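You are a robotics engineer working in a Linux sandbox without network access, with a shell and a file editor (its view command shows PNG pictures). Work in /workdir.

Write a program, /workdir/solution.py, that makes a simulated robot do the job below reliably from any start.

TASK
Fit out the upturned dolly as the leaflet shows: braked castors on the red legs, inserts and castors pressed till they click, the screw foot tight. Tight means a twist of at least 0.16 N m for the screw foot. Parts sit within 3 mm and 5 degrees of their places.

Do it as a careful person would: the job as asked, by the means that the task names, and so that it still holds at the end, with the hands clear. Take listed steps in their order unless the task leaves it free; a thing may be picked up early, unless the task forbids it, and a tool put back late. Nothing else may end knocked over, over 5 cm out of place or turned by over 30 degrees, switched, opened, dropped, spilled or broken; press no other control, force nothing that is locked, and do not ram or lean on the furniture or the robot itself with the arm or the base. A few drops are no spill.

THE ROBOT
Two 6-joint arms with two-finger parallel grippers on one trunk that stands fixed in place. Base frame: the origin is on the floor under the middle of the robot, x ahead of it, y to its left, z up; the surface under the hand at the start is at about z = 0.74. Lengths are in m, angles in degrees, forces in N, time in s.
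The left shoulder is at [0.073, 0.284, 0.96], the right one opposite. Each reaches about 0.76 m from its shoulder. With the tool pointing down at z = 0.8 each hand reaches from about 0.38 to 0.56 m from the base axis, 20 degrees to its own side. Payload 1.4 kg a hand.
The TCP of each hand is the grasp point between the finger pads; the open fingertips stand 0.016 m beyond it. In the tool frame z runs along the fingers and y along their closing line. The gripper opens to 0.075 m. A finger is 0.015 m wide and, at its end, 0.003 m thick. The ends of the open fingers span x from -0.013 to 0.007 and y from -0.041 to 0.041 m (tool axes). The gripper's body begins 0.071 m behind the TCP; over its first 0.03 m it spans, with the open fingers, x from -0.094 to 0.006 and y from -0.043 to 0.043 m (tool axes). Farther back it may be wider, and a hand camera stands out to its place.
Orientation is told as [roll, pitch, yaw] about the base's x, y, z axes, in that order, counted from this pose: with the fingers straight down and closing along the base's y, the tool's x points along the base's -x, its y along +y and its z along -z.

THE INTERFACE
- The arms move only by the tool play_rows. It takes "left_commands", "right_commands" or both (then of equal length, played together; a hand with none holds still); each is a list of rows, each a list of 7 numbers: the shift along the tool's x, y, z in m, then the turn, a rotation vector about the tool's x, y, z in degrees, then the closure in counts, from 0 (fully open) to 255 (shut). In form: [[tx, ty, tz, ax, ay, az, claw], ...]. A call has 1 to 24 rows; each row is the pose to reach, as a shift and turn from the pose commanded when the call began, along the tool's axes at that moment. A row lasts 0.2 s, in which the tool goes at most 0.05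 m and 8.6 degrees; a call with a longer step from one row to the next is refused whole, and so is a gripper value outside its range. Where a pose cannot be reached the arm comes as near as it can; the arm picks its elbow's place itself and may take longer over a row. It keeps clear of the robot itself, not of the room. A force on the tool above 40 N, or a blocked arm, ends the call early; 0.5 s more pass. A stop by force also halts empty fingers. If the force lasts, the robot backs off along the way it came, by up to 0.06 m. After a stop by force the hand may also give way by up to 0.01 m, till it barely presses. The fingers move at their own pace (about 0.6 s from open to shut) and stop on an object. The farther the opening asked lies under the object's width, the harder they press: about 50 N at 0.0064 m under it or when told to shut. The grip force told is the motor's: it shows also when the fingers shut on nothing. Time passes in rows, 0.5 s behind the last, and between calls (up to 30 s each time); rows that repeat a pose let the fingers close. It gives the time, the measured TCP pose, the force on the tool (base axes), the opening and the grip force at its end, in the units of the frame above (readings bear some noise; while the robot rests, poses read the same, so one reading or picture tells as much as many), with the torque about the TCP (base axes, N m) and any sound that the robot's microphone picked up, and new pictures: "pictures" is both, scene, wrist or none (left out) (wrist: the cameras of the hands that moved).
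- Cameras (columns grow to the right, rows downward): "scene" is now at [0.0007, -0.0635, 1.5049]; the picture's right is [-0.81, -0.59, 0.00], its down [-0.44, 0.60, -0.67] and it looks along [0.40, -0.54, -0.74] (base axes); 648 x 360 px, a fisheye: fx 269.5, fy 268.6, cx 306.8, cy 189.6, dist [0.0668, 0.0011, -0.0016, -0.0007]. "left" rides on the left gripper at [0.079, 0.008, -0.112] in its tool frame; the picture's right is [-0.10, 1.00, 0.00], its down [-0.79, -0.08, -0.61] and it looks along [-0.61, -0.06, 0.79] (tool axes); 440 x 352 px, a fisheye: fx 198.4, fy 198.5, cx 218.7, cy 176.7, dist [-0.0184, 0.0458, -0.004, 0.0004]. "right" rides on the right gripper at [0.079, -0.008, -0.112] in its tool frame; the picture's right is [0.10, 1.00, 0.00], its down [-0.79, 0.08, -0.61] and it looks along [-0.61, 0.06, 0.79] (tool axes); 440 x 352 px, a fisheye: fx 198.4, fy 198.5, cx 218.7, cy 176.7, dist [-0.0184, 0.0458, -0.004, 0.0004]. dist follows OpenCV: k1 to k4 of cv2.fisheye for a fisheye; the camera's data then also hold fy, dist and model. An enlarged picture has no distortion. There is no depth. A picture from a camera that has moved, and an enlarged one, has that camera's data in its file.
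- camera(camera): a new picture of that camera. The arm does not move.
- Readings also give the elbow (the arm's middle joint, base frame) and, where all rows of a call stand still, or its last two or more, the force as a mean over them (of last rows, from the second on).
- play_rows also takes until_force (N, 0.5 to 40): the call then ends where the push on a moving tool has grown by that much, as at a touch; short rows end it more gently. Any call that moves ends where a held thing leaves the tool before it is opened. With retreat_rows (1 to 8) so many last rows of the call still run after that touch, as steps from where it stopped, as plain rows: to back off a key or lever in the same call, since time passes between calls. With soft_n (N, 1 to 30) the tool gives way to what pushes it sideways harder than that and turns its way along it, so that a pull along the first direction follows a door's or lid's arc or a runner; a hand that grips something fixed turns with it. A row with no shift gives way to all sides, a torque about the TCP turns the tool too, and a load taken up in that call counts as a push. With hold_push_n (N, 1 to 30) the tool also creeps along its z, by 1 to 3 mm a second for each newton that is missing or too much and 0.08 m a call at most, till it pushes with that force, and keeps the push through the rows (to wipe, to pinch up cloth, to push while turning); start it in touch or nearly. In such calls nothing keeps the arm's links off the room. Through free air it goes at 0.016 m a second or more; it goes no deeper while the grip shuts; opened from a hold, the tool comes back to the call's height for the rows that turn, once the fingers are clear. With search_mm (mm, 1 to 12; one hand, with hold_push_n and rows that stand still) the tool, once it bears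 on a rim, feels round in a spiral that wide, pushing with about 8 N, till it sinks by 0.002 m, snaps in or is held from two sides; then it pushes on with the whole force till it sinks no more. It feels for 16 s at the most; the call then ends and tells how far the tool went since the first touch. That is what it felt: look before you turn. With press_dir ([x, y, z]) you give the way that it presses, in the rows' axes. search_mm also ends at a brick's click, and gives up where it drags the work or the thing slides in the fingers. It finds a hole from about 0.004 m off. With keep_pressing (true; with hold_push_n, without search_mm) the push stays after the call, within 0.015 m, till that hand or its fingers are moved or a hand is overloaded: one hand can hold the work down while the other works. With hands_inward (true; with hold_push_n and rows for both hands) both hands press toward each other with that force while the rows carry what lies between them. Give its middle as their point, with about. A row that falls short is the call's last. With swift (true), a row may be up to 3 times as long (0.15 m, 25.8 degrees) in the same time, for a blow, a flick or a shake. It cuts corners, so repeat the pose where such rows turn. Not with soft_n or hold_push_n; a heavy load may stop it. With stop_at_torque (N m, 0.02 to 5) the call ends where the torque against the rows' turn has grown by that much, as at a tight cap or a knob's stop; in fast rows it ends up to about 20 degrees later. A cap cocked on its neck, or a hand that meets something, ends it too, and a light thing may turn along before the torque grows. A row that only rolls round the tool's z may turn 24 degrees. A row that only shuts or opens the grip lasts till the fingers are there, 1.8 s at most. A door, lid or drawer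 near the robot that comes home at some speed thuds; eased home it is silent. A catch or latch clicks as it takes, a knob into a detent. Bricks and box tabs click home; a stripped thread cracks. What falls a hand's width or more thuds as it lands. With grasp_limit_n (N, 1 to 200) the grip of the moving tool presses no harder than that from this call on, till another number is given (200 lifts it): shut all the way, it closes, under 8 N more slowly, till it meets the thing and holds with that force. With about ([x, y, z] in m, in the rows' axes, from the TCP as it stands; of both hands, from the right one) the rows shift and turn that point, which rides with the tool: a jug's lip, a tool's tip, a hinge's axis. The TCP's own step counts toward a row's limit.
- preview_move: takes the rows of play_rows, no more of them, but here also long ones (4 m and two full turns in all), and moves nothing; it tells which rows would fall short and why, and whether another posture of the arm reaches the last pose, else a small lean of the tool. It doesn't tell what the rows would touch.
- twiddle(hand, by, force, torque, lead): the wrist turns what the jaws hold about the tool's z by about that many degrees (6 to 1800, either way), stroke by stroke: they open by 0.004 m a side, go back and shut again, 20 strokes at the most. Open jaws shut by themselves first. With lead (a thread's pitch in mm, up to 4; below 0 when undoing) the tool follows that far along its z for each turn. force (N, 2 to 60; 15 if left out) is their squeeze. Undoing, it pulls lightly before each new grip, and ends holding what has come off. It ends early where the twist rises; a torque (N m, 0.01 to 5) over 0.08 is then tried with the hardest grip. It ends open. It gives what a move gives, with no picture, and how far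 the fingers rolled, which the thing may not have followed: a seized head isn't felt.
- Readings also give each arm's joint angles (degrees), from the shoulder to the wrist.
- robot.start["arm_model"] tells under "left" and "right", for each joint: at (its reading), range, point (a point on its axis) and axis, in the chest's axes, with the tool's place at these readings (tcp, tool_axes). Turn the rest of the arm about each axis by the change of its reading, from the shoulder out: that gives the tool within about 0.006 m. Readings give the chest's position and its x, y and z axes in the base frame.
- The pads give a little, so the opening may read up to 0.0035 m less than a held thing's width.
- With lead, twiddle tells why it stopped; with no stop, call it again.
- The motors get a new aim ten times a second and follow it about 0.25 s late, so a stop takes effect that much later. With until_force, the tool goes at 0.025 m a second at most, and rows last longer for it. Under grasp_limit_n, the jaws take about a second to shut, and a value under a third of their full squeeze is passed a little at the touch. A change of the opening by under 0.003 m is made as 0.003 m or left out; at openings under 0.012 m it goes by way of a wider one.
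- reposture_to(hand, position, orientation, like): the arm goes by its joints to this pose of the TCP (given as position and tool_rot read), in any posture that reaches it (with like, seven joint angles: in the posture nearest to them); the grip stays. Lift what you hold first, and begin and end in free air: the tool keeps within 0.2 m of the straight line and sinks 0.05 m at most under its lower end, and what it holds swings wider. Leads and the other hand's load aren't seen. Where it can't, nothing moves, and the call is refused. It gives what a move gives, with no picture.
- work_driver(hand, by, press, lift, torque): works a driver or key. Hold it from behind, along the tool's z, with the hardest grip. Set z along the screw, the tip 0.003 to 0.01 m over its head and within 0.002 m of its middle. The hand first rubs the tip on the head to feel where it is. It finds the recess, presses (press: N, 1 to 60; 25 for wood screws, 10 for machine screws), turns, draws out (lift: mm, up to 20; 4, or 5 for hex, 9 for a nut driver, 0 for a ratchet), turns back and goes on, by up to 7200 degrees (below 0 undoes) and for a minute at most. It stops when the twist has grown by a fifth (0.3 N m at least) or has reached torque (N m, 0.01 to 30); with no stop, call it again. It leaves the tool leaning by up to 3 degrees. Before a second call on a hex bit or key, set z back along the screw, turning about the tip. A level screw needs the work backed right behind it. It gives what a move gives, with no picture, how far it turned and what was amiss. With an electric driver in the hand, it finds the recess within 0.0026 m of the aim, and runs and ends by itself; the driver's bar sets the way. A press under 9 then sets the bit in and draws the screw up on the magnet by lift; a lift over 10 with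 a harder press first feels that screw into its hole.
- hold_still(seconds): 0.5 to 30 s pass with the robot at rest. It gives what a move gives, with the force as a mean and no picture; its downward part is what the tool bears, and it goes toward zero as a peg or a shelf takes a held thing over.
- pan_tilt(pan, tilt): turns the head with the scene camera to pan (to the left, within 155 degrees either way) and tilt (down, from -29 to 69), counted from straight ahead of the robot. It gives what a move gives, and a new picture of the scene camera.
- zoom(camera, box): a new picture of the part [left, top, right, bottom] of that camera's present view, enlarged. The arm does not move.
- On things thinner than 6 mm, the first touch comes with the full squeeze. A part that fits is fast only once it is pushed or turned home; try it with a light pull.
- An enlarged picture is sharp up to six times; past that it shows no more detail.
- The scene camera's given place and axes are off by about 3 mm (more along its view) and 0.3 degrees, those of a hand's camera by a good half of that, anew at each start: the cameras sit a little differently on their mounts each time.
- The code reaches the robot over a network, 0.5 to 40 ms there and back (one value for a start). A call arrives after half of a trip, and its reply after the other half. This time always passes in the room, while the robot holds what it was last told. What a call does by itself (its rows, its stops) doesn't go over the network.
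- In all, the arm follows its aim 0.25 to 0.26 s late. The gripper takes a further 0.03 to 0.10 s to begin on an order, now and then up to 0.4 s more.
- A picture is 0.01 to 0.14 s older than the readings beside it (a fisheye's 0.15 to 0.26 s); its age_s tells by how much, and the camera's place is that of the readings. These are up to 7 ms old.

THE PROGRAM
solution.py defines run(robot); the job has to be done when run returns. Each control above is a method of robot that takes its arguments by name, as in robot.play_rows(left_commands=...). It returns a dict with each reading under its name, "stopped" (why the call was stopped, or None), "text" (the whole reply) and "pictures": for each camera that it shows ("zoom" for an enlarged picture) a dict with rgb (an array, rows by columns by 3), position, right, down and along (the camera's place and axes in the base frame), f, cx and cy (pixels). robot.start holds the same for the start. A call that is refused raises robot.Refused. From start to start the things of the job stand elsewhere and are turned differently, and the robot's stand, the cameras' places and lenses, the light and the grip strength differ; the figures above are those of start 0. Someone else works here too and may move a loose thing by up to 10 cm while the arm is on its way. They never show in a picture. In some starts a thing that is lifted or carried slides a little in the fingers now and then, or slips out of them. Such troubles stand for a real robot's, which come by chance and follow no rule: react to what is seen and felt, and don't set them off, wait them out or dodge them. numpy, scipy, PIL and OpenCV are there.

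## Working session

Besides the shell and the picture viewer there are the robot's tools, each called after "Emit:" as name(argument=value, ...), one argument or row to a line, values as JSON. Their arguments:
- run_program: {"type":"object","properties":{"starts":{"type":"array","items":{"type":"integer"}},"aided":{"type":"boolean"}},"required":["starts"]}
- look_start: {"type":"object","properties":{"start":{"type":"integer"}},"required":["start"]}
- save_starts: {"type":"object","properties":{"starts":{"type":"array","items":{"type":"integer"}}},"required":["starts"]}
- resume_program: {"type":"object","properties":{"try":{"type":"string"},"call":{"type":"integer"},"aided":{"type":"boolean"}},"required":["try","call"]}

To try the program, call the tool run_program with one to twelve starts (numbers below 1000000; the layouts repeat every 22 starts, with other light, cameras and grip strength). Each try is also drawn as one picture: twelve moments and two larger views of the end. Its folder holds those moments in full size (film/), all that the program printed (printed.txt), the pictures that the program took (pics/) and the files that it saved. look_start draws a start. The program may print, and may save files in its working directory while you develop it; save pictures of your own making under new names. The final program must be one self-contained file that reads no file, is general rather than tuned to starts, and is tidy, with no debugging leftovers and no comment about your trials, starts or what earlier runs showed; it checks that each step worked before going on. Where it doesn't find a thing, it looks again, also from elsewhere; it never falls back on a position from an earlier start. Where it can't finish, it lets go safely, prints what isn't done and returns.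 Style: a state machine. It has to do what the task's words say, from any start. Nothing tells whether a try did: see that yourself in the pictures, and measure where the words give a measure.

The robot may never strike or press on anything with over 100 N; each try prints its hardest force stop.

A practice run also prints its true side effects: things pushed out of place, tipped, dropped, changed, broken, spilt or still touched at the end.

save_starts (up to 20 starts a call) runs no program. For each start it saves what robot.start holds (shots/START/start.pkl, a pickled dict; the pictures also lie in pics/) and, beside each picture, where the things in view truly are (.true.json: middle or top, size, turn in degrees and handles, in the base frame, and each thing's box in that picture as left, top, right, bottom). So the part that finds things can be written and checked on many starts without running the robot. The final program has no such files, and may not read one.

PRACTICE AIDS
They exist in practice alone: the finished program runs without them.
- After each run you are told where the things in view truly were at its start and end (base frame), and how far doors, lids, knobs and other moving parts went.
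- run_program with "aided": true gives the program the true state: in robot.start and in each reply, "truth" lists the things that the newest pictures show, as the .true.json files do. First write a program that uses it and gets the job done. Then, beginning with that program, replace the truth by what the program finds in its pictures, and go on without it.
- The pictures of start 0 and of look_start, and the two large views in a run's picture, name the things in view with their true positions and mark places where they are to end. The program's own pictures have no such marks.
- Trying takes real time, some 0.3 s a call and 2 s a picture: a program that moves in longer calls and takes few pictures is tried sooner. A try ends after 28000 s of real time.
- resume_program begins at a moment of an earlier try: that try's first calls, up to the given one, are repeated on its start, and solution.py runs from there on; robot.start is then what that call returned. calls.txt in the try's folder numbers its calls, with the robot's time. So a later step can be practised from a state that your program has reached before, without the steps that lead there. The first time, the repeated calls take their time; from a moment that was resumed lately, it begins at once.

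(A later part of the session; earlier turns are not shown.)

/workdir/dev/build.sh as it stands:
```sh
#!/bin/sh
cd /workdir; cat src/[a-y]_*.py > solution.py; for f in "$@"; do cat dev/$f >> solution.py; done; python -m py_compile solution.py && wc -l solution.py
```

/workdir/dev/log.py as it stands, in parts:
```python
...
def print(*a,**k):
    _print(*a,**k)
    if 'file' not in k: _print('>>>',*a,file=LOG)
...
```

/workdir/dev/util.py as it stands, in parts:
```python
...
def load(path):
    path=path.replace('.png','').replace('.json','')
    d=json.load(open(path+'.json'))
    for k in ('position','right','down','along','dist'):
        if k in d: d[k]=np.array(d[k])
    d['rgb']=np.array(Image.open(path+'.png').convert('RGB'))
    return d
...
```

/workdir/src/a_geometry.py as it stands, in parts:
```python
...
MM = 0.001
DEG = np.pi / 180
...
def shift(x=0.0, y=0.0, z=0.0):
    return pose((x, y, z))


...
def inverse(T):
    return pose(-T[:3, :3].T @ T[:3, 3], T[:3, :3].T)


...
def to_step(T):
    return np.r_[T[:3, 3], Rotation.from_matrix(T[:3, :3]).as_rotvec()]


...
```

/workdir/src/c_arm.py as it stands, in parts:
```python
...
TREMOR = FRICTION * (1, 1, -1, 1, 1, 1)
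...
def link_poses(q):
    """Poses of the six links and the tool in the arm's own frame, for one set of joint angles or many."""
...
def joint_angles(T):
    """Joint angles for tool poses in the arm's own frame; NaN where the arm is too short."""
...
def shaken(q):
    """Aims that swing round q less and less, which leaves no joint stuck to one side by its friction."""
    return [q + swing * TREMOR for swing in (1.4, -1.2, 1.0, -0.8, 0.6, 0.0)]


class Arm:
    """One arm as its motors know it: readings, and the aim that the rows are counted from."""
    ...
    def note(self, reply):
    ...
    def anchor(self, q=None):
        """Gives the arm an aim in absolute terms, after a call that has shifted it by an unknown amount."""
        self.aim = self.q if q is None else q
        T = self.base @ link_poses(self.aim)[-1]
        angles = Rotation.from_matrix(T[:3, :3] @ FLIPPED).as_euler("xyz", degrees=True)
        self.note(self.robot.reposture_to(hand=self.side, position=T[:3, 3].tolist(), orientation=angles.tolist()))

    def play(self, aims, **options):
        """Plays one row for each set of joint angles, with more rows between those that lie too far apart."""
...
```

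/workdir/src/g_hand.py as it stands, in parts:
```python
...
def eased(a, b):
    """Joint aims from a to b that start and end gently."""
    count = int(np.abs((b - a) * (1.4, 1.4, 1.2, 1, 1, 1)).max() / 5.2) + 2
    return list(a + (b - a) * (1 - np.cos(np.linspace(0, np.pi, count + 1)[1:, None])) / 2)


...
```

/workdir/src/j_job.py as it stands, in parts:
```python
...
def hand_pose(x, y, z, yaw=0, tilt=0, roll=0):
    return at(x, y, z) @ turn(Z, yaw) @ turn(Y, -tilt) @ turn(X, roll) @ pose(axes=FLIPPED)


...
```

View /tmp/a.png

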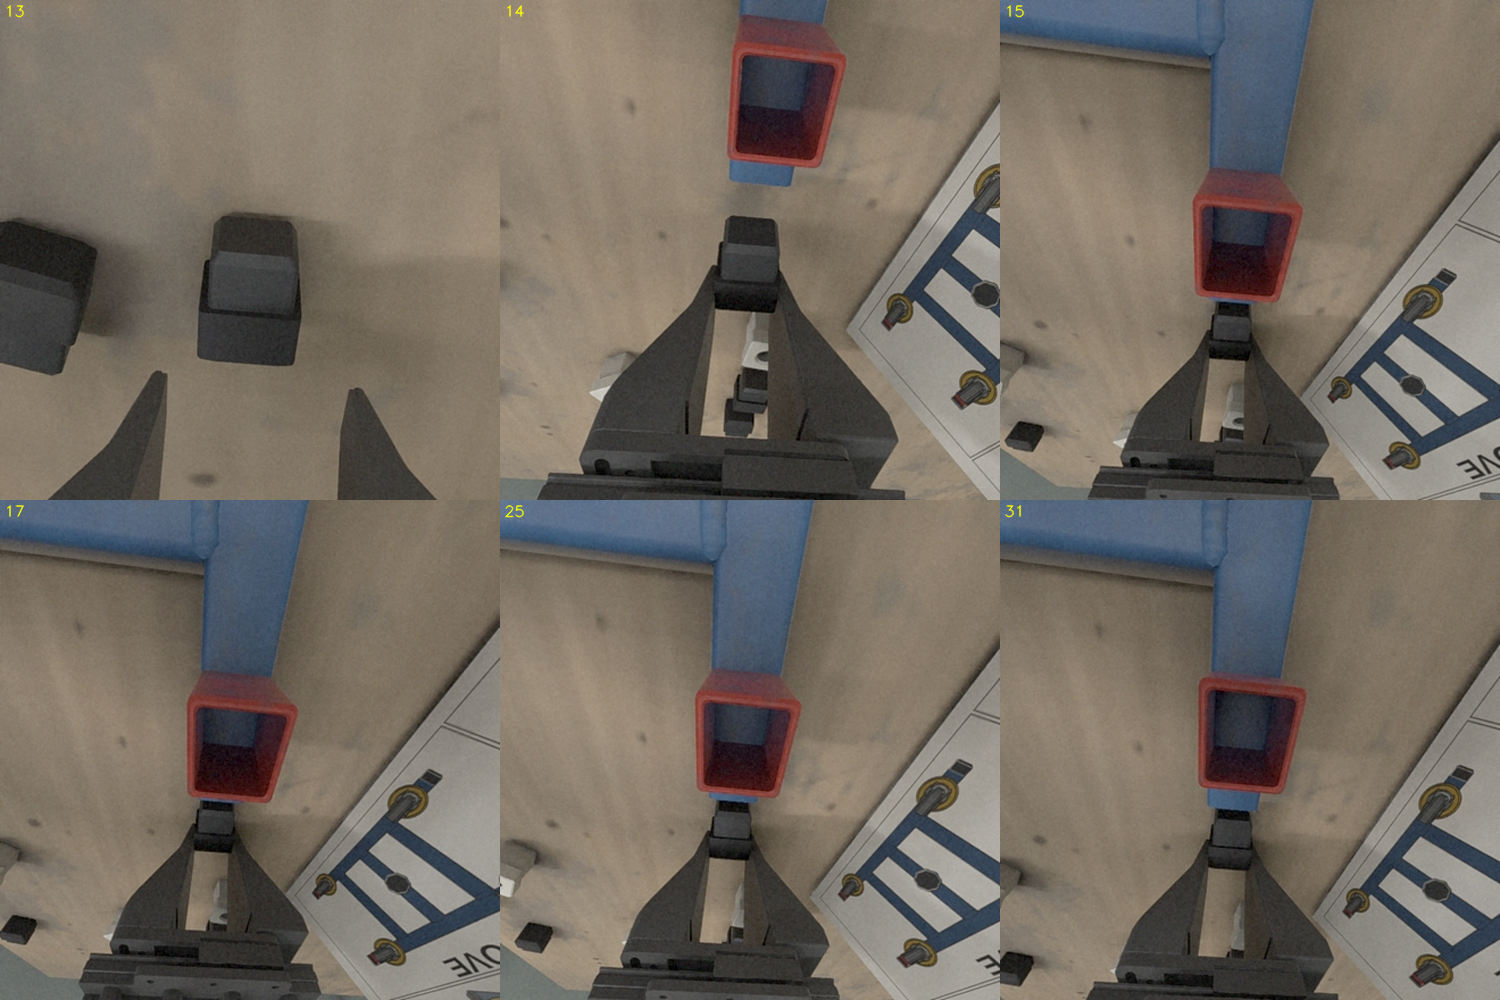

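```bash
cd /workdir/dev; grep -l BUFFER t*.py h*.py; cat h2.py; for f in $(grep -l BUFFER t1[0-9].py | tail -2); do echo "--- $f"; cat $f; done
```

```text
t11.py
t12.py
h2.py

import pickle,time
np.set_printoptions(precision=2, suppress=True, linewidth=170)
U6=np.r_[[1e3]*3,[1/DEG]*3]
def down(x,y,z,yaw,tilt=0,roll=0): return shift(x,y,z)@turn(Z,yaw)@turn(Y,-tilt)@turn(X,roll)@pose(axes=FLIPPED)
KNOWN=('time','position','tool_rot','ft_force','ft_torque','width','finger_force','joint angles','elbow','joints allow','chest','head pan','mean force')
def sounds(r): return [l for l in r['text'].split('\n') if not any(k in l.split(':')[0] for k in KNOWN)]
class Dev:
    def __init__(s,robot):
        s.robot=robot; s.hand=H=Hand(robot); s.things=[]
        L=Arm(robot,'left'); L.anchor(); L.play(eased(L.aim,joint_angles(inverse(L.base)@down(.3,.38,.97,0))))
        H.arm.anchor()
        p=robot.pan_tilt(pan=-42,tilt=58)['pictures']['scene']; V=[View(p)]+[View(zoom_on(robot,'scene',p,camera_pose(p),np.array([.42,y,.76]),.27)) for y in(-.68,-.38,-.06)]
        for k,i,n in ((DOLLY,2,1),(LEAFLET,0,1),(RACK,3,1)): s.things+=search(k,V[i],s.solids(),n)
        s.dolly=s.things[0]; s.things+=search_rack(s.things[2],V[3],s.solids())
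        for k,i,n in ((RING,3,4),): s.things+=search(k,V[i],s.solids(),n)
        print('found',''.join(t.kind.name[0] for t in s.things))
        H.model.put_dolly(s.dolly.T)
        Vs=[]
        for a in ((0,-30,190,90,0),(-30,0,170,10,5),(70,30,160,100,20),(40,0,170,170,0,8),(-20,30,150,60,10,-10)):
            H.travel(s.dolly.T@down(a[0]*MM,a[1]*MM,a[2]*MM,*a[3:]),s.space())
            Vs.append((H.arm.q,H.zoom(carry(H.tool(),(0.02,0,.06)),.15)))
        m=H.arm.mount; H.find_fingers([v for q,v in Vs]); print('mount',to_step(inverse(m)@H.arm.mount)*U6)
        for n,(q,v) in enumerate(Vs): s.learn(v,n<2,q)
        p=np.array([.37,-.67,.75]); H.travel(H.viewpoint(p,.2,s.space()),s.space()); v=H.zoom(p,.27)
        for k in (INSERT,BUFFER): s.things+=search(k,v,s.solids()+H.solids(),4)

    def solids(s,but=()): return [x for t in s.things if t not in but for x in t.solids()]
    def space(s,but=()): return Space([t for t in s.things if t not in but],s.hand.arm.chest)
    def learn(s,v,wide=False,q=None):
        H=s.hand; q=H.arm.q if q is None else q; g=H.model.dolly(); tool=H.model.tool(q); C=H.model.camera(q); v=v.taken_from(C); bl=hand_solids(tool,H.arm.width)+s.solids([s.dolly])
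        f=fit_shape(DOLLY.shape,g,[v],H.model.dolly_belief(q)/9,(8,5,3,2,1,.6) if wide else (3,1.5,1,.6),bl,start=slide_to_match(DOLLY.shape,g,v,bl,25,3)[1] if wide else g)
        print(' dolly',f.found,round(f.share,2),to_step(inverse(tool)@f.T@inverse(g)@tool)*U6)
        if f.good(.5): H.model.learn(q,inverse(C)@f.T,f.information); s.dolly.T=H.model.dolly()
        return H.model.camera(q)@inverse(C)@f.T
    def look(s,t,reach=22):
        H=s.hand; v=H.zoom(t.middle(),.06); bl=H.solids()+s.solids([t])
        f=locate(t.kind,poses_about(t.kind,t.middle()) or spun(t),v,bl,reach); print(' look',t.kind.name,f.share,(carry(f.T,t.kind.middle)-t.middle())*1e3); t.T=f.T
    def pick(s,t,gi,ref):
        H=s.hand; k=t.kind
        def G():
            c=[t.T@r@k.grips[gi] for r in k.turns]; return min(c,key=lambda T:apart(T,ref)[1])
        H.travel(G()@shift(z=-.05),s.space()); H.fingers(k.width+.014); s.look(t); T=G()
        H.glide(T@shift(z=-.03)); H.settle(T); print(' at',to_step(inverse(T)@H.tool())*U6)
        H.fingers(0,k.squeeze); print(' width',H.arm.width,H.arm.reply['right_finger_force'],to_step(inverse(T)@H.tool())*U6)
        H.part=t; H.hold=inverse(H.tool())@t.T; H.hold[1,3]=0 if k not in(PLAIN,BRAKED) else H.hold[1,3]; s.things.remove(t)
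        H.glide(shift(z=.045)@T); s.held()
    def held(s,v=None):
        H=s.hand; k=H.part.kind; T=H.tool()@H.hold; v=(v or H.zoom(carry(T,k.middle),k.radius+.015)).taken_from(H.model.camera())
        f=fit_shape(H.load_shape(),T,[v],belief(1.5,3),(3,2,1,.6,.5),H.solids()); h=inverse(H.tool())@f.T
        print(' held',f.found,round(f.share,2),h[:3,3]*1e3,to_step(h@inverse(H.hold))[3:]/DEG,(h[:3,3]-H.hold[:3,3])*1e3); H.hold=h
        Image.fromarray(overlay(v,[(H.load_shape(),f.T)],H.solids())).save('held%d.png'%H.arm.reply['time'])
from PIL import Image
exec('def overlay'+open('/workdir/dev/dv.py').read().split('def overlay')[1].split('from scipy')[0])

def dev_fit(D,seat,ref,forces,lateral=0):
    H=D.hand; k=H.part.kind; S=seat.T
    def target(Dl): return min((Dl@S@r@inverse(H.hold) for r in k.turns),key=lambda T:apart(T,ref)[1])
    T=target(D.dolly.T); H.travel(shift(z=k.depth+.012)@T,D.space())
    v=H.zoom((D.dolly.T@S)[:3,3],.09); D.things.append(Thing(k,H.tool()@H.hold)); Dl=D.learn(v); D.things.pop(); D.held(v); T=target(Dl)
    e=lambda: np.r_[carry(inverse(Dl@S)@H.tool()@H.hold,(0,0,-k.depth*(k is not RING)))+Z*k.depth*(k is not RING),to_step(H.tool()@inverse(T))[3:]]*U6
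    t0=H.arm.reply['time']; H.settle(shift(z=k.depth+.004)@T); print('before',e(),H.bias,H.arm.reply['time']-t0)
    z0=k.depth+.004
    for z in (k.depth+.001,k.depth-.004,k.depth/2,0):
        H.creep(line_between(shift(z=z0)@T,shift(z=z)@T,.0012)); z0=z; print('in',round(z*1e3),e(),H.arm.force,sounds(H.arm.reply))
        if e()[2]-z*1e3>4: break
    for F in forces:
        A=shift(z=max(e()[2]*MM-.002,0))@T
        r=H.creep(np.array([A]*3),(Dl@S)[:3,3],-Z*F); print(F,e(),H.arm.force,r['stopped'],sounds(r))
        if r['stopped'] or sounds(r): break
    return T,e
def dev_leave(D,seat):
    H=D.hand; k=H.part.kind; H.arm.play(list(np.linspace(H.arm.aim,H.arm.q,4)))
    H.fingers(k.width+.012); t=H.part; H.part=None; H.glide(shift(z=.06)@H.tool()); t.T=D.dolly.T@seat.T; v=H.zoom(t.middle(),.08)
    f=fit_shape(k.shape,t.T,[v],belief(2,3),(4,2,1,.6),H.solids()+D.solids()); D.things.append(t); Dl=D.learn(v); print('  seated',f.found,f.share,to_step(inverse(Dl@seat.T)@H.model.camera()@inverse(v.camera)@f.T)*U6)
--- t11.py

def run(robot):
    D=Dev(robot); H=D.hand
    b=min((t for t in D.things if t.kind is BUFFER and t.T[1,2]<-.5),key=lambda t:abs(t.T[0,3]-.33))
    D.pick(b,4,down(0,0,0,-90))
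    seat=leaflet_steps()[0][2].T
    def target(Dl): return min((Dl@seat@r@inverse(H.hold) for r in BUFFER.turns),key=lambda T:T[2,2])
    out=(D.dolly.T@seat)[:3,2]; T=target(D.dolly.T)
    H.travel(pose(out*.025+Z*.03)@T,D.space()); H.glide(pose(out*.019+Z*.001)@T,settle=True)
    v=H.zoom(T[:3,3]-out*.03,.09); Dl=D.learn(v); D.held(v); T=target(Dl)
    H.glide(pose(out*.017+Z*.0005)@T,settle=True); e=lambda: to_step(inverse(Dl@seat)@H.tool()@inverse(T)@Dl@seat)*U6
    print('before',e())
    H.glide(pose(out*.002)@T,step=.003); print('in',e())
    for F in (2,4,6,8,10,13,16,20):
        r=H.arm.play([H.leaning(T,(Dl@seat)[:3,3],-out*F)]*2); print(F,e(),H.arm.force,r['stopped'],sounds(r))
        if e()[2]<-3 or r['stopped']: break
    H.arm.play(list(np.linspace(H.arm.aim,H.arm.q,4))); print('relaxed',e())
    v=H.zoom(T[:3,3]-out*.03,.09); D.learn(v,True); D.held(v)
    H.fingers(.035); H.part=None; H.glide(shift(z=.06)@H.tool()); D.learn(H.zoom(T[:3,3],.09),True)
    T=D.dolly.T@down(0,0,.048,0); H.travel(shift(z=.05)@T,D.space()); H.glide(T,settle=True); H.fingers(0); T=H.tool()
    for F in (4,8,12,16,20,25):
        r=H.arm.play([H.leaning(T,T[:3,3],-Y*F)]*2); d=(H.tool()[:3,3]-T[:3,3])*1e3; print('pull',F,d,H.arm.force,r['stopped'],sounds(r))
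        if d[1]<-12 or r['stopped']: break
    H.arm.play(list(np.linspace(H.arm.aim,H.arm.q,4))); H.fingers(.04); H.glide(shift(z=.08)@H.tool()); D.learn(H.zoom(T[:3,3],.15),True)
--- t12.py

def run(robot):
    D=Dev(robot); H=D.hand
    BUFFER.squeeze=20
    b=min((t for t in D.things if t.kind is BUFFER and t.T[1,2]<-.5),key=lambda t:abs(t.T[0,3]-.33))
    D.pick(b,4,down(0,0,0,-90))
    seat=leaflet_steps()[0][2].T
    def target(Dl): return min((Dl@seat@r@inverse(H.hold) for r in BUFFER.turns),key=lambda T:T[2,2])
    out=(D.dolly.T@seat)[:3,2]; T=target(D.dolly.T)
    H.travel(pose(out*.025+Z*.03)@T,D.space()); D.held(); T=target(D.dolly.T); H.glide(pose(out*.021+Z*.003)@T,settle=True)
    v=H.zoom(T[:3,3]-out*.03,.09); Dl=D.learn(v); T=target(Dl)
    Image.fromarray(overlay(v.taken_from(H.model.camera()),[(DOLLY.shape,Dl),(BUFFER.shape,H.tool()@H.hold)],H.solids())).save('v1.png')
    H.glide(pose(out*.017+Z*.0003)@T,settle=True); e=lambda: to_step(inverse(Dl)@H.tool()@H.hold@inverse(inverse(Dl)@T@H.hold))*U6
    e=lambda: np.r_[(inverse(Dl)@H.tool()@H.hold)[:3,3]-seat[:3,3],to_step(inverse(T)@H.tool())[3:]]*U6
    print('before',e())
    H.glide(pose(out*.009)@T,step=.002); print('in',e(),H.arm.force)
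    H.glide(T,step=.002); print('in',e(),H.arm.force)
    for F in (2,4,6,8,10,13,16,20):
        r=H.arm.play([H.leaning(T,(Dl@seat)[:3,3],-out*F)]*2); print(F,e(),H.arm.force,r['stopped'],sounds(r))
        if e()[0]<-3 or r['stopped']: break
    H.arm.play(list(np.linspace(H.arm.aim,H.arm.q,4))); print('relaxed',e())
    v=H.zoom(T[:3,3]-out*.03,.09); D.learn(v,True)
    H.fingers(.035); H.part=None; H.glide(shift(z=.06)@H.tool()); D.learn(H.zoom(T[:3,3],.09),True)
    p=(D.dolly.T@seat)[:3,3]; H.travel(H.viewpoint(p,.1,D.space(),0),D.space()); H.zoom(p,.05)
```

```bash
cd /workdir && cat runs/029_start3/log.txt | cut -c1-170 | grep -v "reloc\|parts" | head -150
```

```text
SURVEY t=0 call=0 
CALIBRATE t=7 call=7 
   dolly #8 703/0.87 x2 [-0.07 -0.05  0.04] local [-0.   -0.01 -0.03]
   dolly #8 628/0.74 x1 [-0.27  0.21  0.02] local [-0.17  0.13  0.26]
   dolly #8 578/0.82 x1 [-0.14 -0.14 -0.12] local [ 0.05 -0.06  0.04]
   dolly #8 583/0.71 x1 [-0.08  0.08 -0.  ] local [-0.09 -0.23  0.3 ]
   dolly #8 609/0.79 x1 [ 0.03 -0.16  0.09] local [-0.03  0.1  -0.19]
SEARCH t=42 call=19 
SEARCH t=46 call=21 
SEARCH t=54 call=23 
SEARCH t=65 call=26 
CHOOSE t=65 call=26 
LOOK t=65 call=26 end buffer[ 0.23 -0.71] -> [ 0.34 -0.56] cost 40 lean 0
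GRASP t=78 call=29 
   settle [-0.36  1.57 -0.68]
CARRY t=92 call=36 
   load #13 85/0.90 x1  [-0.33 -0.06 -1.14] [-0.   -2.59 -0.51] w 27.8
LAY t=97 call=38 
CHOOSE t=104 call=43 
LOOK t=104 call=43 end buffer[ 0.34 -0.56] -> red corner 2 cost 0 lean 0
GRASP t=110 call=46 
   settle [-1.   -0.6   0.74]
CARRY t=124 call=53 
   load #15 118/0.90 x1  [ 0.37  0.42 -0.21] [-0.5  -0.25 -0.11] w 22.6
   dolly #15 72/0.86 x1 [0.46 0.28 0.04] local [-0.12  0.14  0.82]
INSERT t=132 call=56 
   dolly #16 104/0.79 x1 [-0.02 -0.2  -0.03] local [-0.31 -0.85  0.14]
   settle [-0.59  0.89  0.64]
   feed to 6 gap 9.6 [-1.6 -0.5 -0.6]
   feed to 0 gap 4.0 [ 2.5 -1.8 -0.5]
PRESS t=147 call=64 
RELEASE t=148 call=65 twist 0.02
CHECK t=152 call=68 
   dolly #17 107/0.94 x1 [-0.17  0.04  0.04] local [-0.49  0.34 -0.09]
   seated #17 end buffer 67/1.00 x1 [ 0.48 -0.19  0.58  0.28 -0.75  1.17] 
CHOOSE t=155 call=70 
LOOK t=155 call=70 end buffer[ 0.45 -0.73] -> red corner 1 cost 135 lean 40
GRASP t=160 call=72 
   settle [0.77 0.74 0.36]
CARRY t=174 call=79 
   load #19 86/0.91 x1  [-0.16  0.24  0.94] [1.68 0.76 1.41] w 22.6
   dolly #19 69/0.91 x1 [ 0.22 -0.17  0.05] local [ 0.17 -0.13 -0.02]
INSERT t=178 call=81 
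   dolly #20 150/0.79 x1 [0.   0.01 0.02] local [ 0.18  0.   -0.59]
   settle [-0.47  1.36  0.33]
   feed to 6 gap 8.1 [-2.2  0.4  0.3]
   feed to 0 gap 3.7 [ 3.4 -3.4 -3.9]
PRESS t=191 call=89 
RELEASE t=192 call=90 twist -0.08
CHECK t=197 call=93 
   dolly #21 76/0.62 x1 [ 0.74  2.   -1.47] local [-0.62  0.17  1.63]
   seated #21 end buffer 66/1.00 x1 [ 0.49 -1.59  1.1  -1.35  0.05 -1.19] 
CHOOSE t=200 call=95 
LOOK t=200 call=95 leg insert[ 0.29 -0.61] -> [ 0.34 -0.56] cost 40 lean 0
GRASP t=205 call=97 
   settle [-0.23  0.55 -0.45]
CARRY t=212 call=101 
   load #23 83/0.60 x8  [ 0.26 -0.01 -0.6 ] [0.68 0.45 0.01] w 23.7
LAY t=215 call=103 
CHOOSE t=223 call=108 
LOOK t=223 call=108 dolly[ 0.37 -0.39] -> [ 0.37 -0.43] cost 0 lean 0
   dolly #24 468/0.83 x1 [-1.85 -2.83  0.97] local [-0.17 -0.31  0.22]
GRASP t=231 call=111 
   settle [-0.19 -0.46  0.45]
SLIDE t=238 call=115 
   dolly #25 459/0.87 x1 [-1.39 -2.08 -1.59] local [ 0.   -0.06  0.56]
CHOOSE t=248 call=122 
LOOK t=248 call=122 end buffer[ 0.34 -0.79] -> blue corner 1 cost 80 lean 30
GRASP t=258 call=126 
   settle [-0.36  0.13  0.44]
CARRY t=268 call=130 
   load #27 108/0.92 x1  [-2.65  0.08 -0.94] [ 0.94 -2.17  0.56] w 22.6
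   load #28 107/0.91 x1  [-0.12  0.05  0.32] [ 0.17 -0.18  0.19] w 22.6
   dolly #28 75/1.00 x1 [-0.61  0.33 -0.15] local [-0.22  0.81  0.65]
INSERT t=282 call=136 
   dolly #29 109/0.87 x1 [-0.14 -0.01  0.  ] local [-0.19  0.43  0.27]
   settle [-0.15 -0.02  0.29]
   feed to 6 gap 12.8 [-1.4  2.7 -1.1]
   feed to 21 gap 21.4 [ 1.  -0.2 -0.8]
CARRY t=294 call=143 
   load #30 104/0.89 x1  [-0.34  0.16  0.2 ] [ 0.15 -0.35 -0.1 ] w 22.6
   dolly #30 75/1.00 x1 [-0.11 -0.16 -0.  ] local [-0.46 -0.12 -0.43]
INSERT t=296 call=145 
   dolly #31 106/0.87 x1 [-0.15  0.06  0.01] local [-0.28  0.47  0.15]
   settle [ 0.49 -0.28 -0.23]
   feed to 6 gap 12.8 [-0.2  2.5 -2.2]
   feed to 21 gap 20.4 [ 1.7 -0.2 -3.2]
CARRY t=311 call=153 
   load #32 107/0.91 x1  [0.02 0.02 0.04] [-0.23 -0.06  0.12] w 22.6
   dolly #32 73/1.00 x1 [-0.04 -0.04 -0.01] local [-0.29  0.03 -0.3 ]
INSERT t=313 call=155 
   dolly #33 107/0.86 x1 [-0.36  0.04  0.03] local [-0.65  0.5   0.1 ]
   settle [ 0.07 -0.05  0.21]
   feed to 6 gap 12.4 [-1.4  2.2 -0.8]
   feed to 21 gap 20.0 [ 3.  -1.1 -1. ]
CARRY t=325 call=162 
   load #34 106/0.91 x1  [ 0.01  0.06 -0.04] [ 0.27 -0.06 -0.11] w 22.6
   dolly #34 72/0.99 x1 [0.17 0.   0.04] local [ 0.24  0.04 -0.15]
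INSERT t=327 call=164 
   dolly #35 106/0.88 x1 [0.23 0.07 0.02] local [ 0.23  0.1  -0.94]
   settle [-2.73 -1.27 -0.2 ]
   feed to 6 gap 16.4 [-1.8  2.7  4.3]
   feed to 21 gap 20.0 [ 1.4 -1.4  5.9]
CARRY t=340 call=172 
   load #36 106/0.91 x1  [-0.07 -0.04  0.07] [-0.2  -0.16  0.11] w 22.6
   dolly #36 76/1.00 x1 [-0.07  0.03 -0.02] local [-0.39  0.18 -0.27]
INSERT t=342 call=174 
   dolly #37 111/0.96 x1 [-0.23  0.07  0.03] local [-0.43  0.46 -0.18]
   settle [ 0.39  1.04 -0.1 ]
   feed to 6 gap 14.5 [-3.5  4.6  1.6]
   feed to 21 gap 21.6 [ 0.6  0.  -0.5]
CARRY t=355 call=182 
   load #38 100/0.90 x1  [-0.08  0.01  0.09] [-0.15 -0.22  0.39] w 22.6
   dolly #38 74/1.00 x1 [0.12 0.05 0.02] local [ 0.15  0.03 -0.19]
INSERT t=356 call=184 
   dolly #39 114/0.87 x1 [-0.37  0.02  0.04] local [-0.67  0.29 -0.25]
   settle [-2.8  -1.04  0.4 ]
   feed to 6 gap 14.1 [-0.4  2.6  2.5]
   feed to 21 gap 17.8 [ 2.5 -2.2  3.5]
CARRY t=370 call=192 
   load #40 107/0.91 x1  [0.57 0.03 0.58] [-0.2  -1.97 -0.38] w 22.6
   dolly #40 87/0.99 x1 [ 0.27 -0.2  -0.  ] local [ 1.16 -1.32 -0.06]
INSERT t=372 call=194 
   dolly #41 110/0.95 x1 [-0.16  0.19 -0.03] local [-0.06  0.53  1.06]
   settle [-0.51  0.63  0.84]
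   feed to 6 gap 11.3 [-1.9  2.   0. ]
   feed to 21 gap 14.7 [ 1.2 -3.3  1.3]
CARRY t=386 call=202 
   load #42 112/0.93 x1  [ 0.17 -0.04  0.64] [-0.33 -3.06 -0.18] w 22.6
   dolly #42 77/0.92 x2 [ 2.72 -3.84  0.18] local [-0.11  0.3   0.33]
INSERT t=387 call=204 
   dolly #43 113/0.96 x1 [-1.37  1.43  0.71] local [-0.29  0.06 -0.15]
   settle [-0.51 -0.27  0.06]
   feed to 6 gap 11.4 [-1.2  1.1  0.2]
   feed to 21 gap 21.5 [ 1.7 -0.6 -1.1]
CARRY t=401 call=212 
   load #44 109/0.91 x1  [-0.06  0.03  0.12] [ 0.01 -0.68 -0.18] w 22.6
   dolly #44 74/1.00 x1 [0.04 0.12 0.  ] local [-0.23  0.04 -0.73]
INSERT t=402 call=214 
   dolly #45 106/0.91 x1 [-0.4   0.15  0.08] local [-0.49 -0.03 -0.74]
   settle [-2.49 -1.73 -0.7 ]
   feed to 6 gap 17.6 [-1.8  2.5  6.1]
   feed to 21 gap 20.8 [ 1.3 -0.9  6.8]
CARRY t=416 call=222 
   load #46 114/0.94 x1  [ 0.    0.06 -0.02] [ 0.09 -0.25  0.12] w 22.6
LAY t=422 call=224 
CHOOSE t=430 call=229 
LOOK t=430 call=229 end buffer[ 0.39 -0.24] -> blue corner 2 cost 41 lean 20
GRASP t=432 call=231 
   settle [-1.65  0.35  0.5 ]
```

```bash
cd /workdir; cat > dev/t20.py <<'E'

import pickle
def run(robot):
    np.set_printoptions(precision=2, suppress=True, linewidth=170)
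    A=Arm(robot,'right'); A.anchor(); out=[]
    for P in ((330,-560,900,-70,0),(470,-560,860,-30,10),(300,-200,880,60,30)):
        q0=joint_angles(inverse(A.base)@hand_pose(*P)); A.play(eased(A.aim,q0)); S=np.array([1,1,-1,1,1,1]); rec={'q0':q0}
        def side(s):
            A.play([q0+s*S*2.5]*2+[q0+s*S*k for k in(1.6,.8,0,0)]); return (A.q-q0)*S
        rec['hi']=side(1)
        for k in (1,2): A.play([q0-S*.15*k]*2); rec['step%d'%k]=(A.q-q0)*S
        rec['lo']=side(-1)
        A.note(robot.hold_still(seconds=2)); rec['held']=(A.q-q0)*S
        for name,seq in (('sh',(1.4,-1.2,1,-.8,.6,0)),('big',(2.6,-2.2,1.9,-1.6,1.35,-1.1,.9,-.7,0))):
            for s in (1,-1):
                side(s); A.play([q0+k*TREMOR for k in seq]); rec[name+str(s)]=(A.q-q0)*S
        out.append(rec)
    pickle.dump(out,open('fr.pkl','wb'))
E
dev/build.sh t20.py
```

```text
2110 solution.py
```

Emit:
run_program(
  starts=[1,3,4],
)

```text
start 1: the program ran to its end; ended at 80 s after 44 calls; force stops 0; side effects: none; picture: runs/030_start1/film.png
truly, at the start (base frame, m): end buffer middle [0.246, -0.753, 0.752], turned -110.0 degrees; bumper ring middle [0.236, -0.017, 0.748], turned -85.0 degrees; end buffer middle [0.301, -0.751, 0.752], turned 83.0 degrees; bumper ring middle [0.317, 0.023, 0.748], turned -83.0 degrees; end buffer middle [0.469, -0.767, 0.752], turned -92.0 degrees; bumper ring middle [0.424, 0.024, 0.748], turned -108.0 degrees; end buffer middle [0.475, -0.719, 0.752], turned 83.0 degrees; bumper ring middle [0.538, -0.011, 0.748], turned -83.0 degrees; leg insert middle [0.216, -0.692, 0.756], turned -112.0 degrees; plain castor middle [0.296, -0.13, 0.792], turned -87.0 degrees; leg insert middle [0.294, -0.626, 0.756],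 turned -125.0 degrees; plain castor middle [0.482, -0.122, 0.792], turned -87.0 degrees; leg insert middle [0.477, -0.652, 0.756], turned -99.0 degrees; braked castor middle [0.359, -0.131, 0.792], turned -87.0 degrees; leg insert middle [0.378, -0.71, 0.756], turned -59.0 degrees; braked castor middle [0.544, -0.122, 0.792], turned -87.0 degrees
truly, at the end (base frame, m): bumper ring middle [0.236, -0.017, 0.748], turned -85.0 degrees; bumper ring middle [0.317, 0.023, 0.748], turned -83.0 degrees; end buffer middle [0.469, -0.767, 0.752], turned -92.0 degrees; bumper ring middle [0.424, 0.024, 0.748], turned -108.0 degrees; end buffer middle [0.475, -0.719, 0.752], turned 83.0 degrees; bumper ring middle [0.538, -0.011, 0.748], turned -83.0 degrees; plain castor middle [0.296, -0.13, 0.792], turned -87.0 degrees; plain castor middle [0.482, -0.122, 0.792], turned -87.0 degrees; leg insert middle [0.477, -0.652, 0.756], turned -99.0 degrees; braked castor middle [0.359, -0.131, 0.792], turned -87.0 degrees; braked castor middle [0.544, -0.122, 0.792], turned -87.0 degrees; screw foot middle [0.42, -0.114, 0.795], turned -177.0 degrees; castor block middle [0.42, -0.114, 0.755], turned -87.0 degrees; dolly frame middle [0.37, -0.39, 0.772], turned -90.0 degrees; leaflet middle [0.653, -0.456, 0.873], turned -98.0 degrees

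start 3: the program ran to its end; ended at 80 s after 44 calls; force stops 0; side effects: none; picture: runs/030_start3/film.png
truly, at the start (base frame, m): end buffer middle [0.228, -0.708, 0.752], turned -70.0 degrees; bumper ring middle [0.249, 0.014, 0.748], turned -92.0 degrees; end buffer middle [0.343, -0.787, 0.752], turned 73.0 degrees; bumper ring middle [0.333, 0.02, 0.748], turned -81.0 degrees; end buffer middle [0.345, -0.717, 0.752], turned -112.0 degrees; bumper ring middle [0.429, 0.012, 0.748], turned -92.0 degrees; end buffer middle [0.445, -0.73, 0.752], turned 116.0 degrees; bumper ring middle [0.582, -0.11, 0.748], turned -111.0 degrees; leg insert middle [0.291, -0.611, 0.756], turned -120.0 degrees; plain castor middle [0.242, -0.144, 0.792], turned -85.0 degrees; leg insert middle [0.221, -0.634, 0.756], turned -70.0 degrees; plain castor middle [0.427, -0.128, 0.792], turned -85.0 degrees; leg insert middle [0.354, -0.653, 0.756], turned -111.0 degrees; braked castor middle [0.304, -0.142, 0.792], turned -85.0 degrees; leg insert middle [0.483, -0.656, 0.756], turned -80.0 degrees; braked castor middle [0.489, -0.126, 0.792], turned -85.0 degrees
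truly, at the end (base frame, m): end buffer middle [0.228, -0.708, 0.752], turned -70.0 degrees; bumper ring middle [0.249, 0.014, 0.748], turned -92.0 degrees; end buffer middle [0.343, -0.787, 0.752], turned 73.0 degrees; bumper ring middle [0.333, 0.02, 0.748], turned -81.0 degrees; end buffer middle [0.345, -0.717, 0.752], turned -112.0 degrees; bumper ring middle [0.429, 0.012, 0.748], turned -92.0 degrees; end buffer middle [0.445, -0.73, 0.752], turned 116.0 degrees; bumper ring middle [0.582, -0.11, 0.748], turned -111.0 degrees; leg insert middle [0.291, -0.611, 0.756], turned -120.0 degrees; plain castor middle [0.242, -0.144, 0.792], turned -85.0 degrees; leg insert middle [0.221, -0.634, 0.756], turned -70.0 degrees; plain castor middle [0.427, -0.128, 0.792], turned -85.0 degrees; leg insert middle [0.354, -0.653, 0.756], turned -111.0 degrees; braked castor middle [0.304, -0.142, 0.792], turned -85.0 degrees; leg insert middle [0.483, -0.656, 0.756], turned -80.0 degrees; braked castor middle [0.489, -0.126, 0.792], turned -85.0 degrees

start 4: the program ran to its end; ended at 81 s after 44 calls; force stops 0; side effects: none; picture: runs/030_start4/film.png
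truly, at the start (base frame, m): end buffer middle [0.25, -0.715, 0.752], turned -95.0 degrees; bumper ring middle [0.229, 0.023, 0.748], turned -85.0 degrees; end buffer middle [0.408, -0.789, 0.752], turned 74.0 degrees; bumper ring middle [0.32, 0.013, 0.748], turned -113.0 degrees; end buffer middle [0.345, -0.767, 0.752], turned -113.0 degrees; bumper ring middle [0.411, -0.032, 0.748], turned -95.0 degrees; end buffer middle [0.475, -0.659, 0.752], turned 88.0 degrees; bumper ring middle [0.552, -0.055, 0.748], turned -118.0 degrees; leg insert middle [0.223, -0.653, 0.756], turned -119.0 degrees; plain castor middle [0.229, -0.182, 0.792], turned -87.0 degrees; leg insert middle [0.232, -0.535, 0.756], turned -117.0 degrees; plain castor middle [0.415, -0.172, 0.792], turned -87.0 degrees; leg insert middle [0.333, -0.59, 0.756], turned -76.0 degrees; braked castor middle [0.291, -0.182, 0.792], turned -87.0 degrees; leg insert middle [0.5, -0.59, 0.756], turned -116.0 degrees; braked castor middle [0.477, -0.172, 0.792], turned -87.0 degrees
truly, at the end (base frame, m): end buffer middle [0.25, -0.715, 0.752], turned -95.0 degrees; bumper ring middle [0.229, 0.023, 0.748], turned -85.0 degrees; end buffer middle [0.408, -0.789, 0.752], turned 74.0 degrees; bumper ring middle [0.32, 0.013, 0.748], turned -113.0 degrees; end buffer middle [0.345, -0.767, 0.752], turned -113.0 degrees; bumper ring middle [0.411, -0.032, 0.748], turned -95.0 degrees; end buffer middle [0.475, -0.659, 0.752], turned 88.0 degrees; bumper ring middle [0.552, -0.055, 0.748], turned -118.0 degrees; leg insert middle [0.223, -0.653, 0.756], turned -119.0 degrees; plain castor middle [0.229, -0.182, 0.792], turned -87.0 degrees; leg insert middle [0.232, -0.535, 0.756], turned -117.0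 degrees; plain castor middle [0.415, -0.172, 0.792], turned -87.0 degrees; leg insert middle [0.333, -0.59, 0.756], turned -76.0 degrees; braked castor middle [0.291, -0.182, 0.792], turned -87.0 degrees; leg insert middle [0.5, -0.59, 0.756], turned -116.0 degrees; braked castor middle [0.477, -0.172, 0.792], turned -87.0 degrees
```

```bash
cd /workdir; python -c "
import pickle,numpy as np
np.set_printoptions(precision=2, suppress=True, linewidth=170, floatmode='fixed', sign=' ')
for s in (1,3,4):
  for r in pickle.load(open(f'runs/030_start{s}/fr.pkl','rb')):
    m=(r['hi']+r['lo'])/2
    print(s,r['q0'].round(),'\n  d',(r['hi']-r['lo'])/2,'mid',m,'\n  steps',r['step1']-r['hi'],r['step2']-r['step1'],'held',r['held']-r['lo'])
    print('  sh ',r['sh1']-m,r['sh-1']-m,'\n  big',r['big1']-m,r['big-1']-m)
"
```

```text
1 [-47.00  34.00  79.00  67.00  -0.00  23.00] 
  d [ 0.14  0.36  0.13  0.09  0.24  0.09] mid [ 0.04 -0.03 -0.06  0.03  0.14 -0.01] 
  steps [-0.23 -0.20 -0.24 -0.21 -0.37 -0.23] [-0.09 -0.06  0.01  0.08  0.00 -0.09] held [-0.01 -0.01 -0.04 -0.03 -0.00 -0.01]
  sh  [-0.05  0.34  0.41  0.28 -0.26  0.20] [ 0.01 -0.04 -0.14 -0.07 -0.18  0.16] 
  big [ 0.01  0.08  0.16  0.02 -0.14  0.06] [-0.04 -0.19 -0.34 -0.25 -0.23  0.11]
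1 [-32.00  55.00  51.00  64.00  -0.00  -2.00] 
  d [ 0.06  0.25  0.07  0.12  0.08  0.11] mid [ 0.00  0.03 -0.24 -0.17 -0.04  0.05] 
  steps [-0.15  0.10  0.17  0.16 -0.00 -0.05] [-0.25 -0.28 -0.02 -0.13 -0.24 -0.14] held [ 0.03  0.06  0.23  0.17  0.00  0.03]
  sh  [ 0.11  0.05  0.30  0.15  0.04 -0.04] [ 0.02 -0.06 -0.39 -0.32 -0.06 -0.03] 
  big [-0.07 -0.38 -0.55 -0.07  0.03 -0.12] [-0.07 -0.13  0.16  0.20 -0.07 -0.12]
1 [ 16.00 -11.00 140.00  29.00 -20.00 -40.00] 
  d [ 0.08  0.40  0.46  0.25  0.10 -0.13] mid [-0.14 -0.05 -0.18 -0.18 -0.10 -0.06] 
  steps [ 0.01 -0.02 -0.02  0.00  0.00  0.01] [-0.20 -0.36 -0.43 -0.16 -0.21 -0.14] held [ 0.02  0.03  0.02 -0.01  0.01  0.02]
  sh  [ 0.03  0.36  0.23  0.08  0.08  0.17] [ 0.11 -0.00  0.18  0.26  0.23 -0.14] 
  big [ 0.06 -0.21  0.08  0.41  0.17 -0.12] [ 0.08  0.06  0.02  0.15  0.24  0.22]
3 [-47.00  33.00  79.00  67.00  -0.00  23.00] 
  d [ 0.15  0.28  0.11  0.23  0.43  0.15] mid [-0.10 -0.03 -0.18 -0.13  0.04 -0.09] 
  steps [-0.14 -0.00 -0.01  0.01 -0.45 -0.04] [-0.05 -0.44 -0.41 -0.64 -0.04 -0.05] held [-0.00 -0.03 -0.05 -0.02 -0.00 -0.00]
  sh  [ 0.06  0.05  0.03  0.04  0.14 -0.04] [ 0.16  0.14  0.27  0.11 -0.04  0.15] 
  big [ 0.15 -0.03 -0.17 -0.21  0.09  0.35] [ 0.08 -0.05  0.06 -0.04 -0.10 -0.03]
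3 [-32.00  55.00  51.00  64.00  -0.00  -2.00] 
  d [ 0.19  0.48  0.17  0.13  0.37  0.28] mid [-0.03  0.41  0.58  0.33 -0.00 -0.03] 
  steps [-0.28 -0.79 -1.29 -1.08 -0.45 -0.18] [-0.21 -0.09 -0.17 -0.07 -0.04 -0.21] held [ 0.00  0.00  0.00  0.00  0.00  0.00]
  sh  [ 0.16 -0.68 -0.86 -0.54  0.13  0.26] [ 0.01 -0.49 -0.88 -0.44  0.12  0.11] 
  big [ 0.07 -0.69 -1.42 -0.88  0.03  0.17] [-0.02 -0.71 -0.67 -0.30 -0.08  0.17]
3 [ 16.00 -11.00 140.00  29.00 -20.00 -40.00] 
  d [ 0.23  0.42  0.23  0.09  0.24  0.28] mid [-0.04 -0.34 -0.16  0.20  0.05  0.04] 
  steps [-0.32 -0.04 -0.02  0.04 -0.18 -0.28] [-0.15 -0.19 -0.03 -0.25 -0.16 -0.33] held [ 0.00  0.00  0.00  0.00  0.00  0.00]
  sh  [ 0.08  0.38  0.25 -0.09  0.02  0.13] [-0.02  0.23  0.14 -0.02 -0.15 -0.13] 
  big [-0.14  0.64  0.40 -0.15 -0.16 -0.15] [ 0.03  0.20 -0.02 -0.19  0.05 -0.16]
4 [-47.00  34.00  79.00  67.00  -0.00  23.00] 
  d [ 0.18  0.33  0.31  0.23  0.33  0.23] mid [-0.03  0.13  0.11  0.11  0.05  0.02] 
  steps [-0.12 -0.06 -0.12 -0.06  0.00 -0.12] [-0.43 -0.54 -0.76 -0.72 -0.65 -0.33] held [-0.01  0.05  0.08  0.03 -0.00 -0.01]
  sh  [ 0.08 -0.01 -0.09 -0.09  0.00 -0.17] [-0.01 -0.19 -0.34 -0.27 -0.27 -0.16] 
  big [ 0.05 -0.07 -0.21 -0.14  0.00  0.00] [-0.10  0.03  0.01 -0.06 -0.09 -0.05]
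4 [-32.00  55.00  51.00  64.00  -0.00  -2.00] 
  d [ 0.17  0.22 -0.02  0.05  0.31  0.01] mid [-0.01  0.20  0.38  0.18 -0.01 -0.06] 
  steps [-0.23 -0.06 -0.27 -0.09 -0.40 -0.03] [-0.16 -0.04  0.36  0.09  0.08 -0.05] held [-0.01 -0.03 -0.08 -0.05 -0.00 -0.01]
  sh  [-0.01 -0.12  0.21  0.24  0.04  0.23] [ 0.07 -0.14 -0.02  0.02  0.03  0.21] 
  big [-0.02 -0.13 -0.13 -0.01  0.11  0.03] [ 0.08 -0.43 -0.97 -0.54  0.14  0.22]
4 [ 16.00 -11.00 140.00  29.00 -20.00 -40.00] 
  d [ 0.09  0.13  0.15  0.16  0.24  0.21] mid [ 0.01  0.08 -0.13 -0.14 -0.00 -0.02] 
  steps [-0.17  0.00  0.02 -0.03  0.05 -0.04] [-0.28 -0.44 -0.29 -0.27 -0.32 -0.52] held [-0.01  0.01  0.04  0.02 -0.00 -0.01]
  sh  [ 0.01 -0.03  0.02  0.24  0.02  0.03] [ 0.03  0.00  0.14  0.10  0.12  0.12] 
  big [ 0.04 -0.02  0.01  0.02  0.09  0.04] [-0.04  0.20  0.18 -0.01 -0.08  0.14]
```

```bash
cd /workdir; cat > dev/t21.py <<'E'

import pickle
def run(robot):
    A=Arm(robot,'right'); A.anchor(); out=[]
    def rec(tag): out.append((tag,A.aim.copy(),A.q.copy(),A.reply['right_joint angles'],A.reply['time'],A.force))
    T0=hand_pose(400,-560,860,-60,10); J=lambda T: joint_angles(inverse(A.base)@T)
    A.play(eased(A.aim,J(T0))); rec('go')
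    for k in range(6): A.play([A.aim]*2); rec('same')
    for k in range(1,16): A.play([J(shift(y=k*.0005)@T0)]); rec('y1')
    for k in range(14,-1,-1): A.play([J(shift(y=k*.0005)@T0)]*3); rec('y3')
    for k in range(1,10): A.play([J(shift(z=-k*.0005)@T0)]); rec('z1')
    for k in range(8):
        A.play([J(shift(y=y*MM)@T0) for y in (-6,-6,-4,-2,0,0)]); rec('rep')
    for k in range(8):
        A.play(shaken(J(T0))); rec('shake')
    pickle.dump(out,open('fr.pkl','wb'))
E
dev/build.sh t21.py
```

```text
2108 solution.py
```

Emit:
run_program(
  starts=[3],
)

```text
start 3: the program ran to its end; ended at 72 s after 63 calls; force stops 0; side effects: none; picture: runs/031_start3/film.png
truly, at the start (base frame, m): end buffer middle [0.228, -0.708, 0.752], turned -70.0 degrees; bumper ring middle [0.249, 0.014, 0.748], turned -92.0 degrees; end buffer middle [0.343, -0.787, 0.752], turned 73.0 degrees; bumper ring middle [0.333, 0.02, 0.748], turned -81.0 degrees; end buffer middle [0.345, -0.717, 0.752], turned -112.0 degrees; bumper ring middle [0.429, 0.012, 0.748], turned -92.0 degrees; end buffer middle [0.445, -0.73, 0.752], turned 116.0 degrees; bumper ring middle [0.582, -0.11, 0.748], turned -111.0 degrees; leg insert middle [0.291, -0.611, 0.756], turned -120.0 degrees; plain castor middle [0.242, -0.144, 0.792], turned -85.0 degrees; leg insert middle [0.221, -0.634, 0.756], turned -70.0 degrees; plain castor middle [0.427, -0.128, 0.792], turned -85.0 degrees; leg insert middle [0.354, -0.653, 0.756], turned -111.0 degrees; braked castor middle [0.304, -0.142, 0.792], turned -85.0 degrees; leg insert middle [0.483, -0.656, 0.756], turned -80.0 degrees; braked castor middle [0.489, -0.126, 0.792], turned -85.0 degrees
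truly, at the end (base frame, m): end buffer middle [0.228, -0.708, 0.752], turned -70.0 degrees; bumper ring middle [0.249, 0.014, 0.748], turned -92.0 degrees; end buffer middle [0.343, -0.787, 0.752], turned 73.0 degrees; bumper ring middle [0.333, 0.02, 0.748], turned -81.0 degrees; end buffer middle [0.345, -0.717, 0.752], turned -112.0 degrees; bumper ring middle [0.429, 0.012, 0.748], turned -92.0 degrees; end buffer middle [0.445, -0.73, 0.752], turned 116.0 degrees; bumper ring middle [0.582, -0.11, 0.748], turned -111.0 degrees; leg insert middle [0.291, -0.611, 0.756], turned -120.0 degrees; plain castor middle [0.242, -0.144, 0.792], turned -85.0 degrees; leg insert middle [0.221, -0.634, 0.756], turned -70.0 degrees; plain castor middle [0.427, -0.128, 0.792], turned -85.0 degrees; leg insert middle [0.354, -0.653, 0.756], turned -111.0 degrees; braked castor middle [0.304, -0.142, 0.792], turned -85.0 degrees; leg insert middle [0.483, -0.656, 0.756], turned -80.0 degrees; braked castor middle [0.489, -0.126, 0.792], turned -85.0 degrees
```

```bash
cd /workdir/dev; python -c "
from dv import *
np.set_printoptions(precision=2, suppress=True, linewidth=170, floatmode='fixed', sign=' ')
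for tag,a,q,j,t,f in pickle.load(open('../runs/031_start3/fr.pkl','rb')):
    A,Q=link_poses(a)[-1],link_poses(q)[-1]
    print('%-5s %.1f'%(tag,t),q-a,(Q[:3,3]-A[:3,3])*1e3,to_step(Q@inverse(A))[3:]/DEG,(np.array(j)-a).round(1))
"
```

```text
Traceback (most recent call last):
  File "<string>", line 6, in <module>
    print('%-5s %.1f'%(tag,t),q-a,(Q[:3,3]-A[:3,3])*1e3,to_step(Q@inverse(A))[3:]/DEG,(np.array(j)-a).round(1))
                                                                                       ~~~~~~~~~~~^~
ValueError: operands could not be broadcast together with shapes (7,) (6,) 
```

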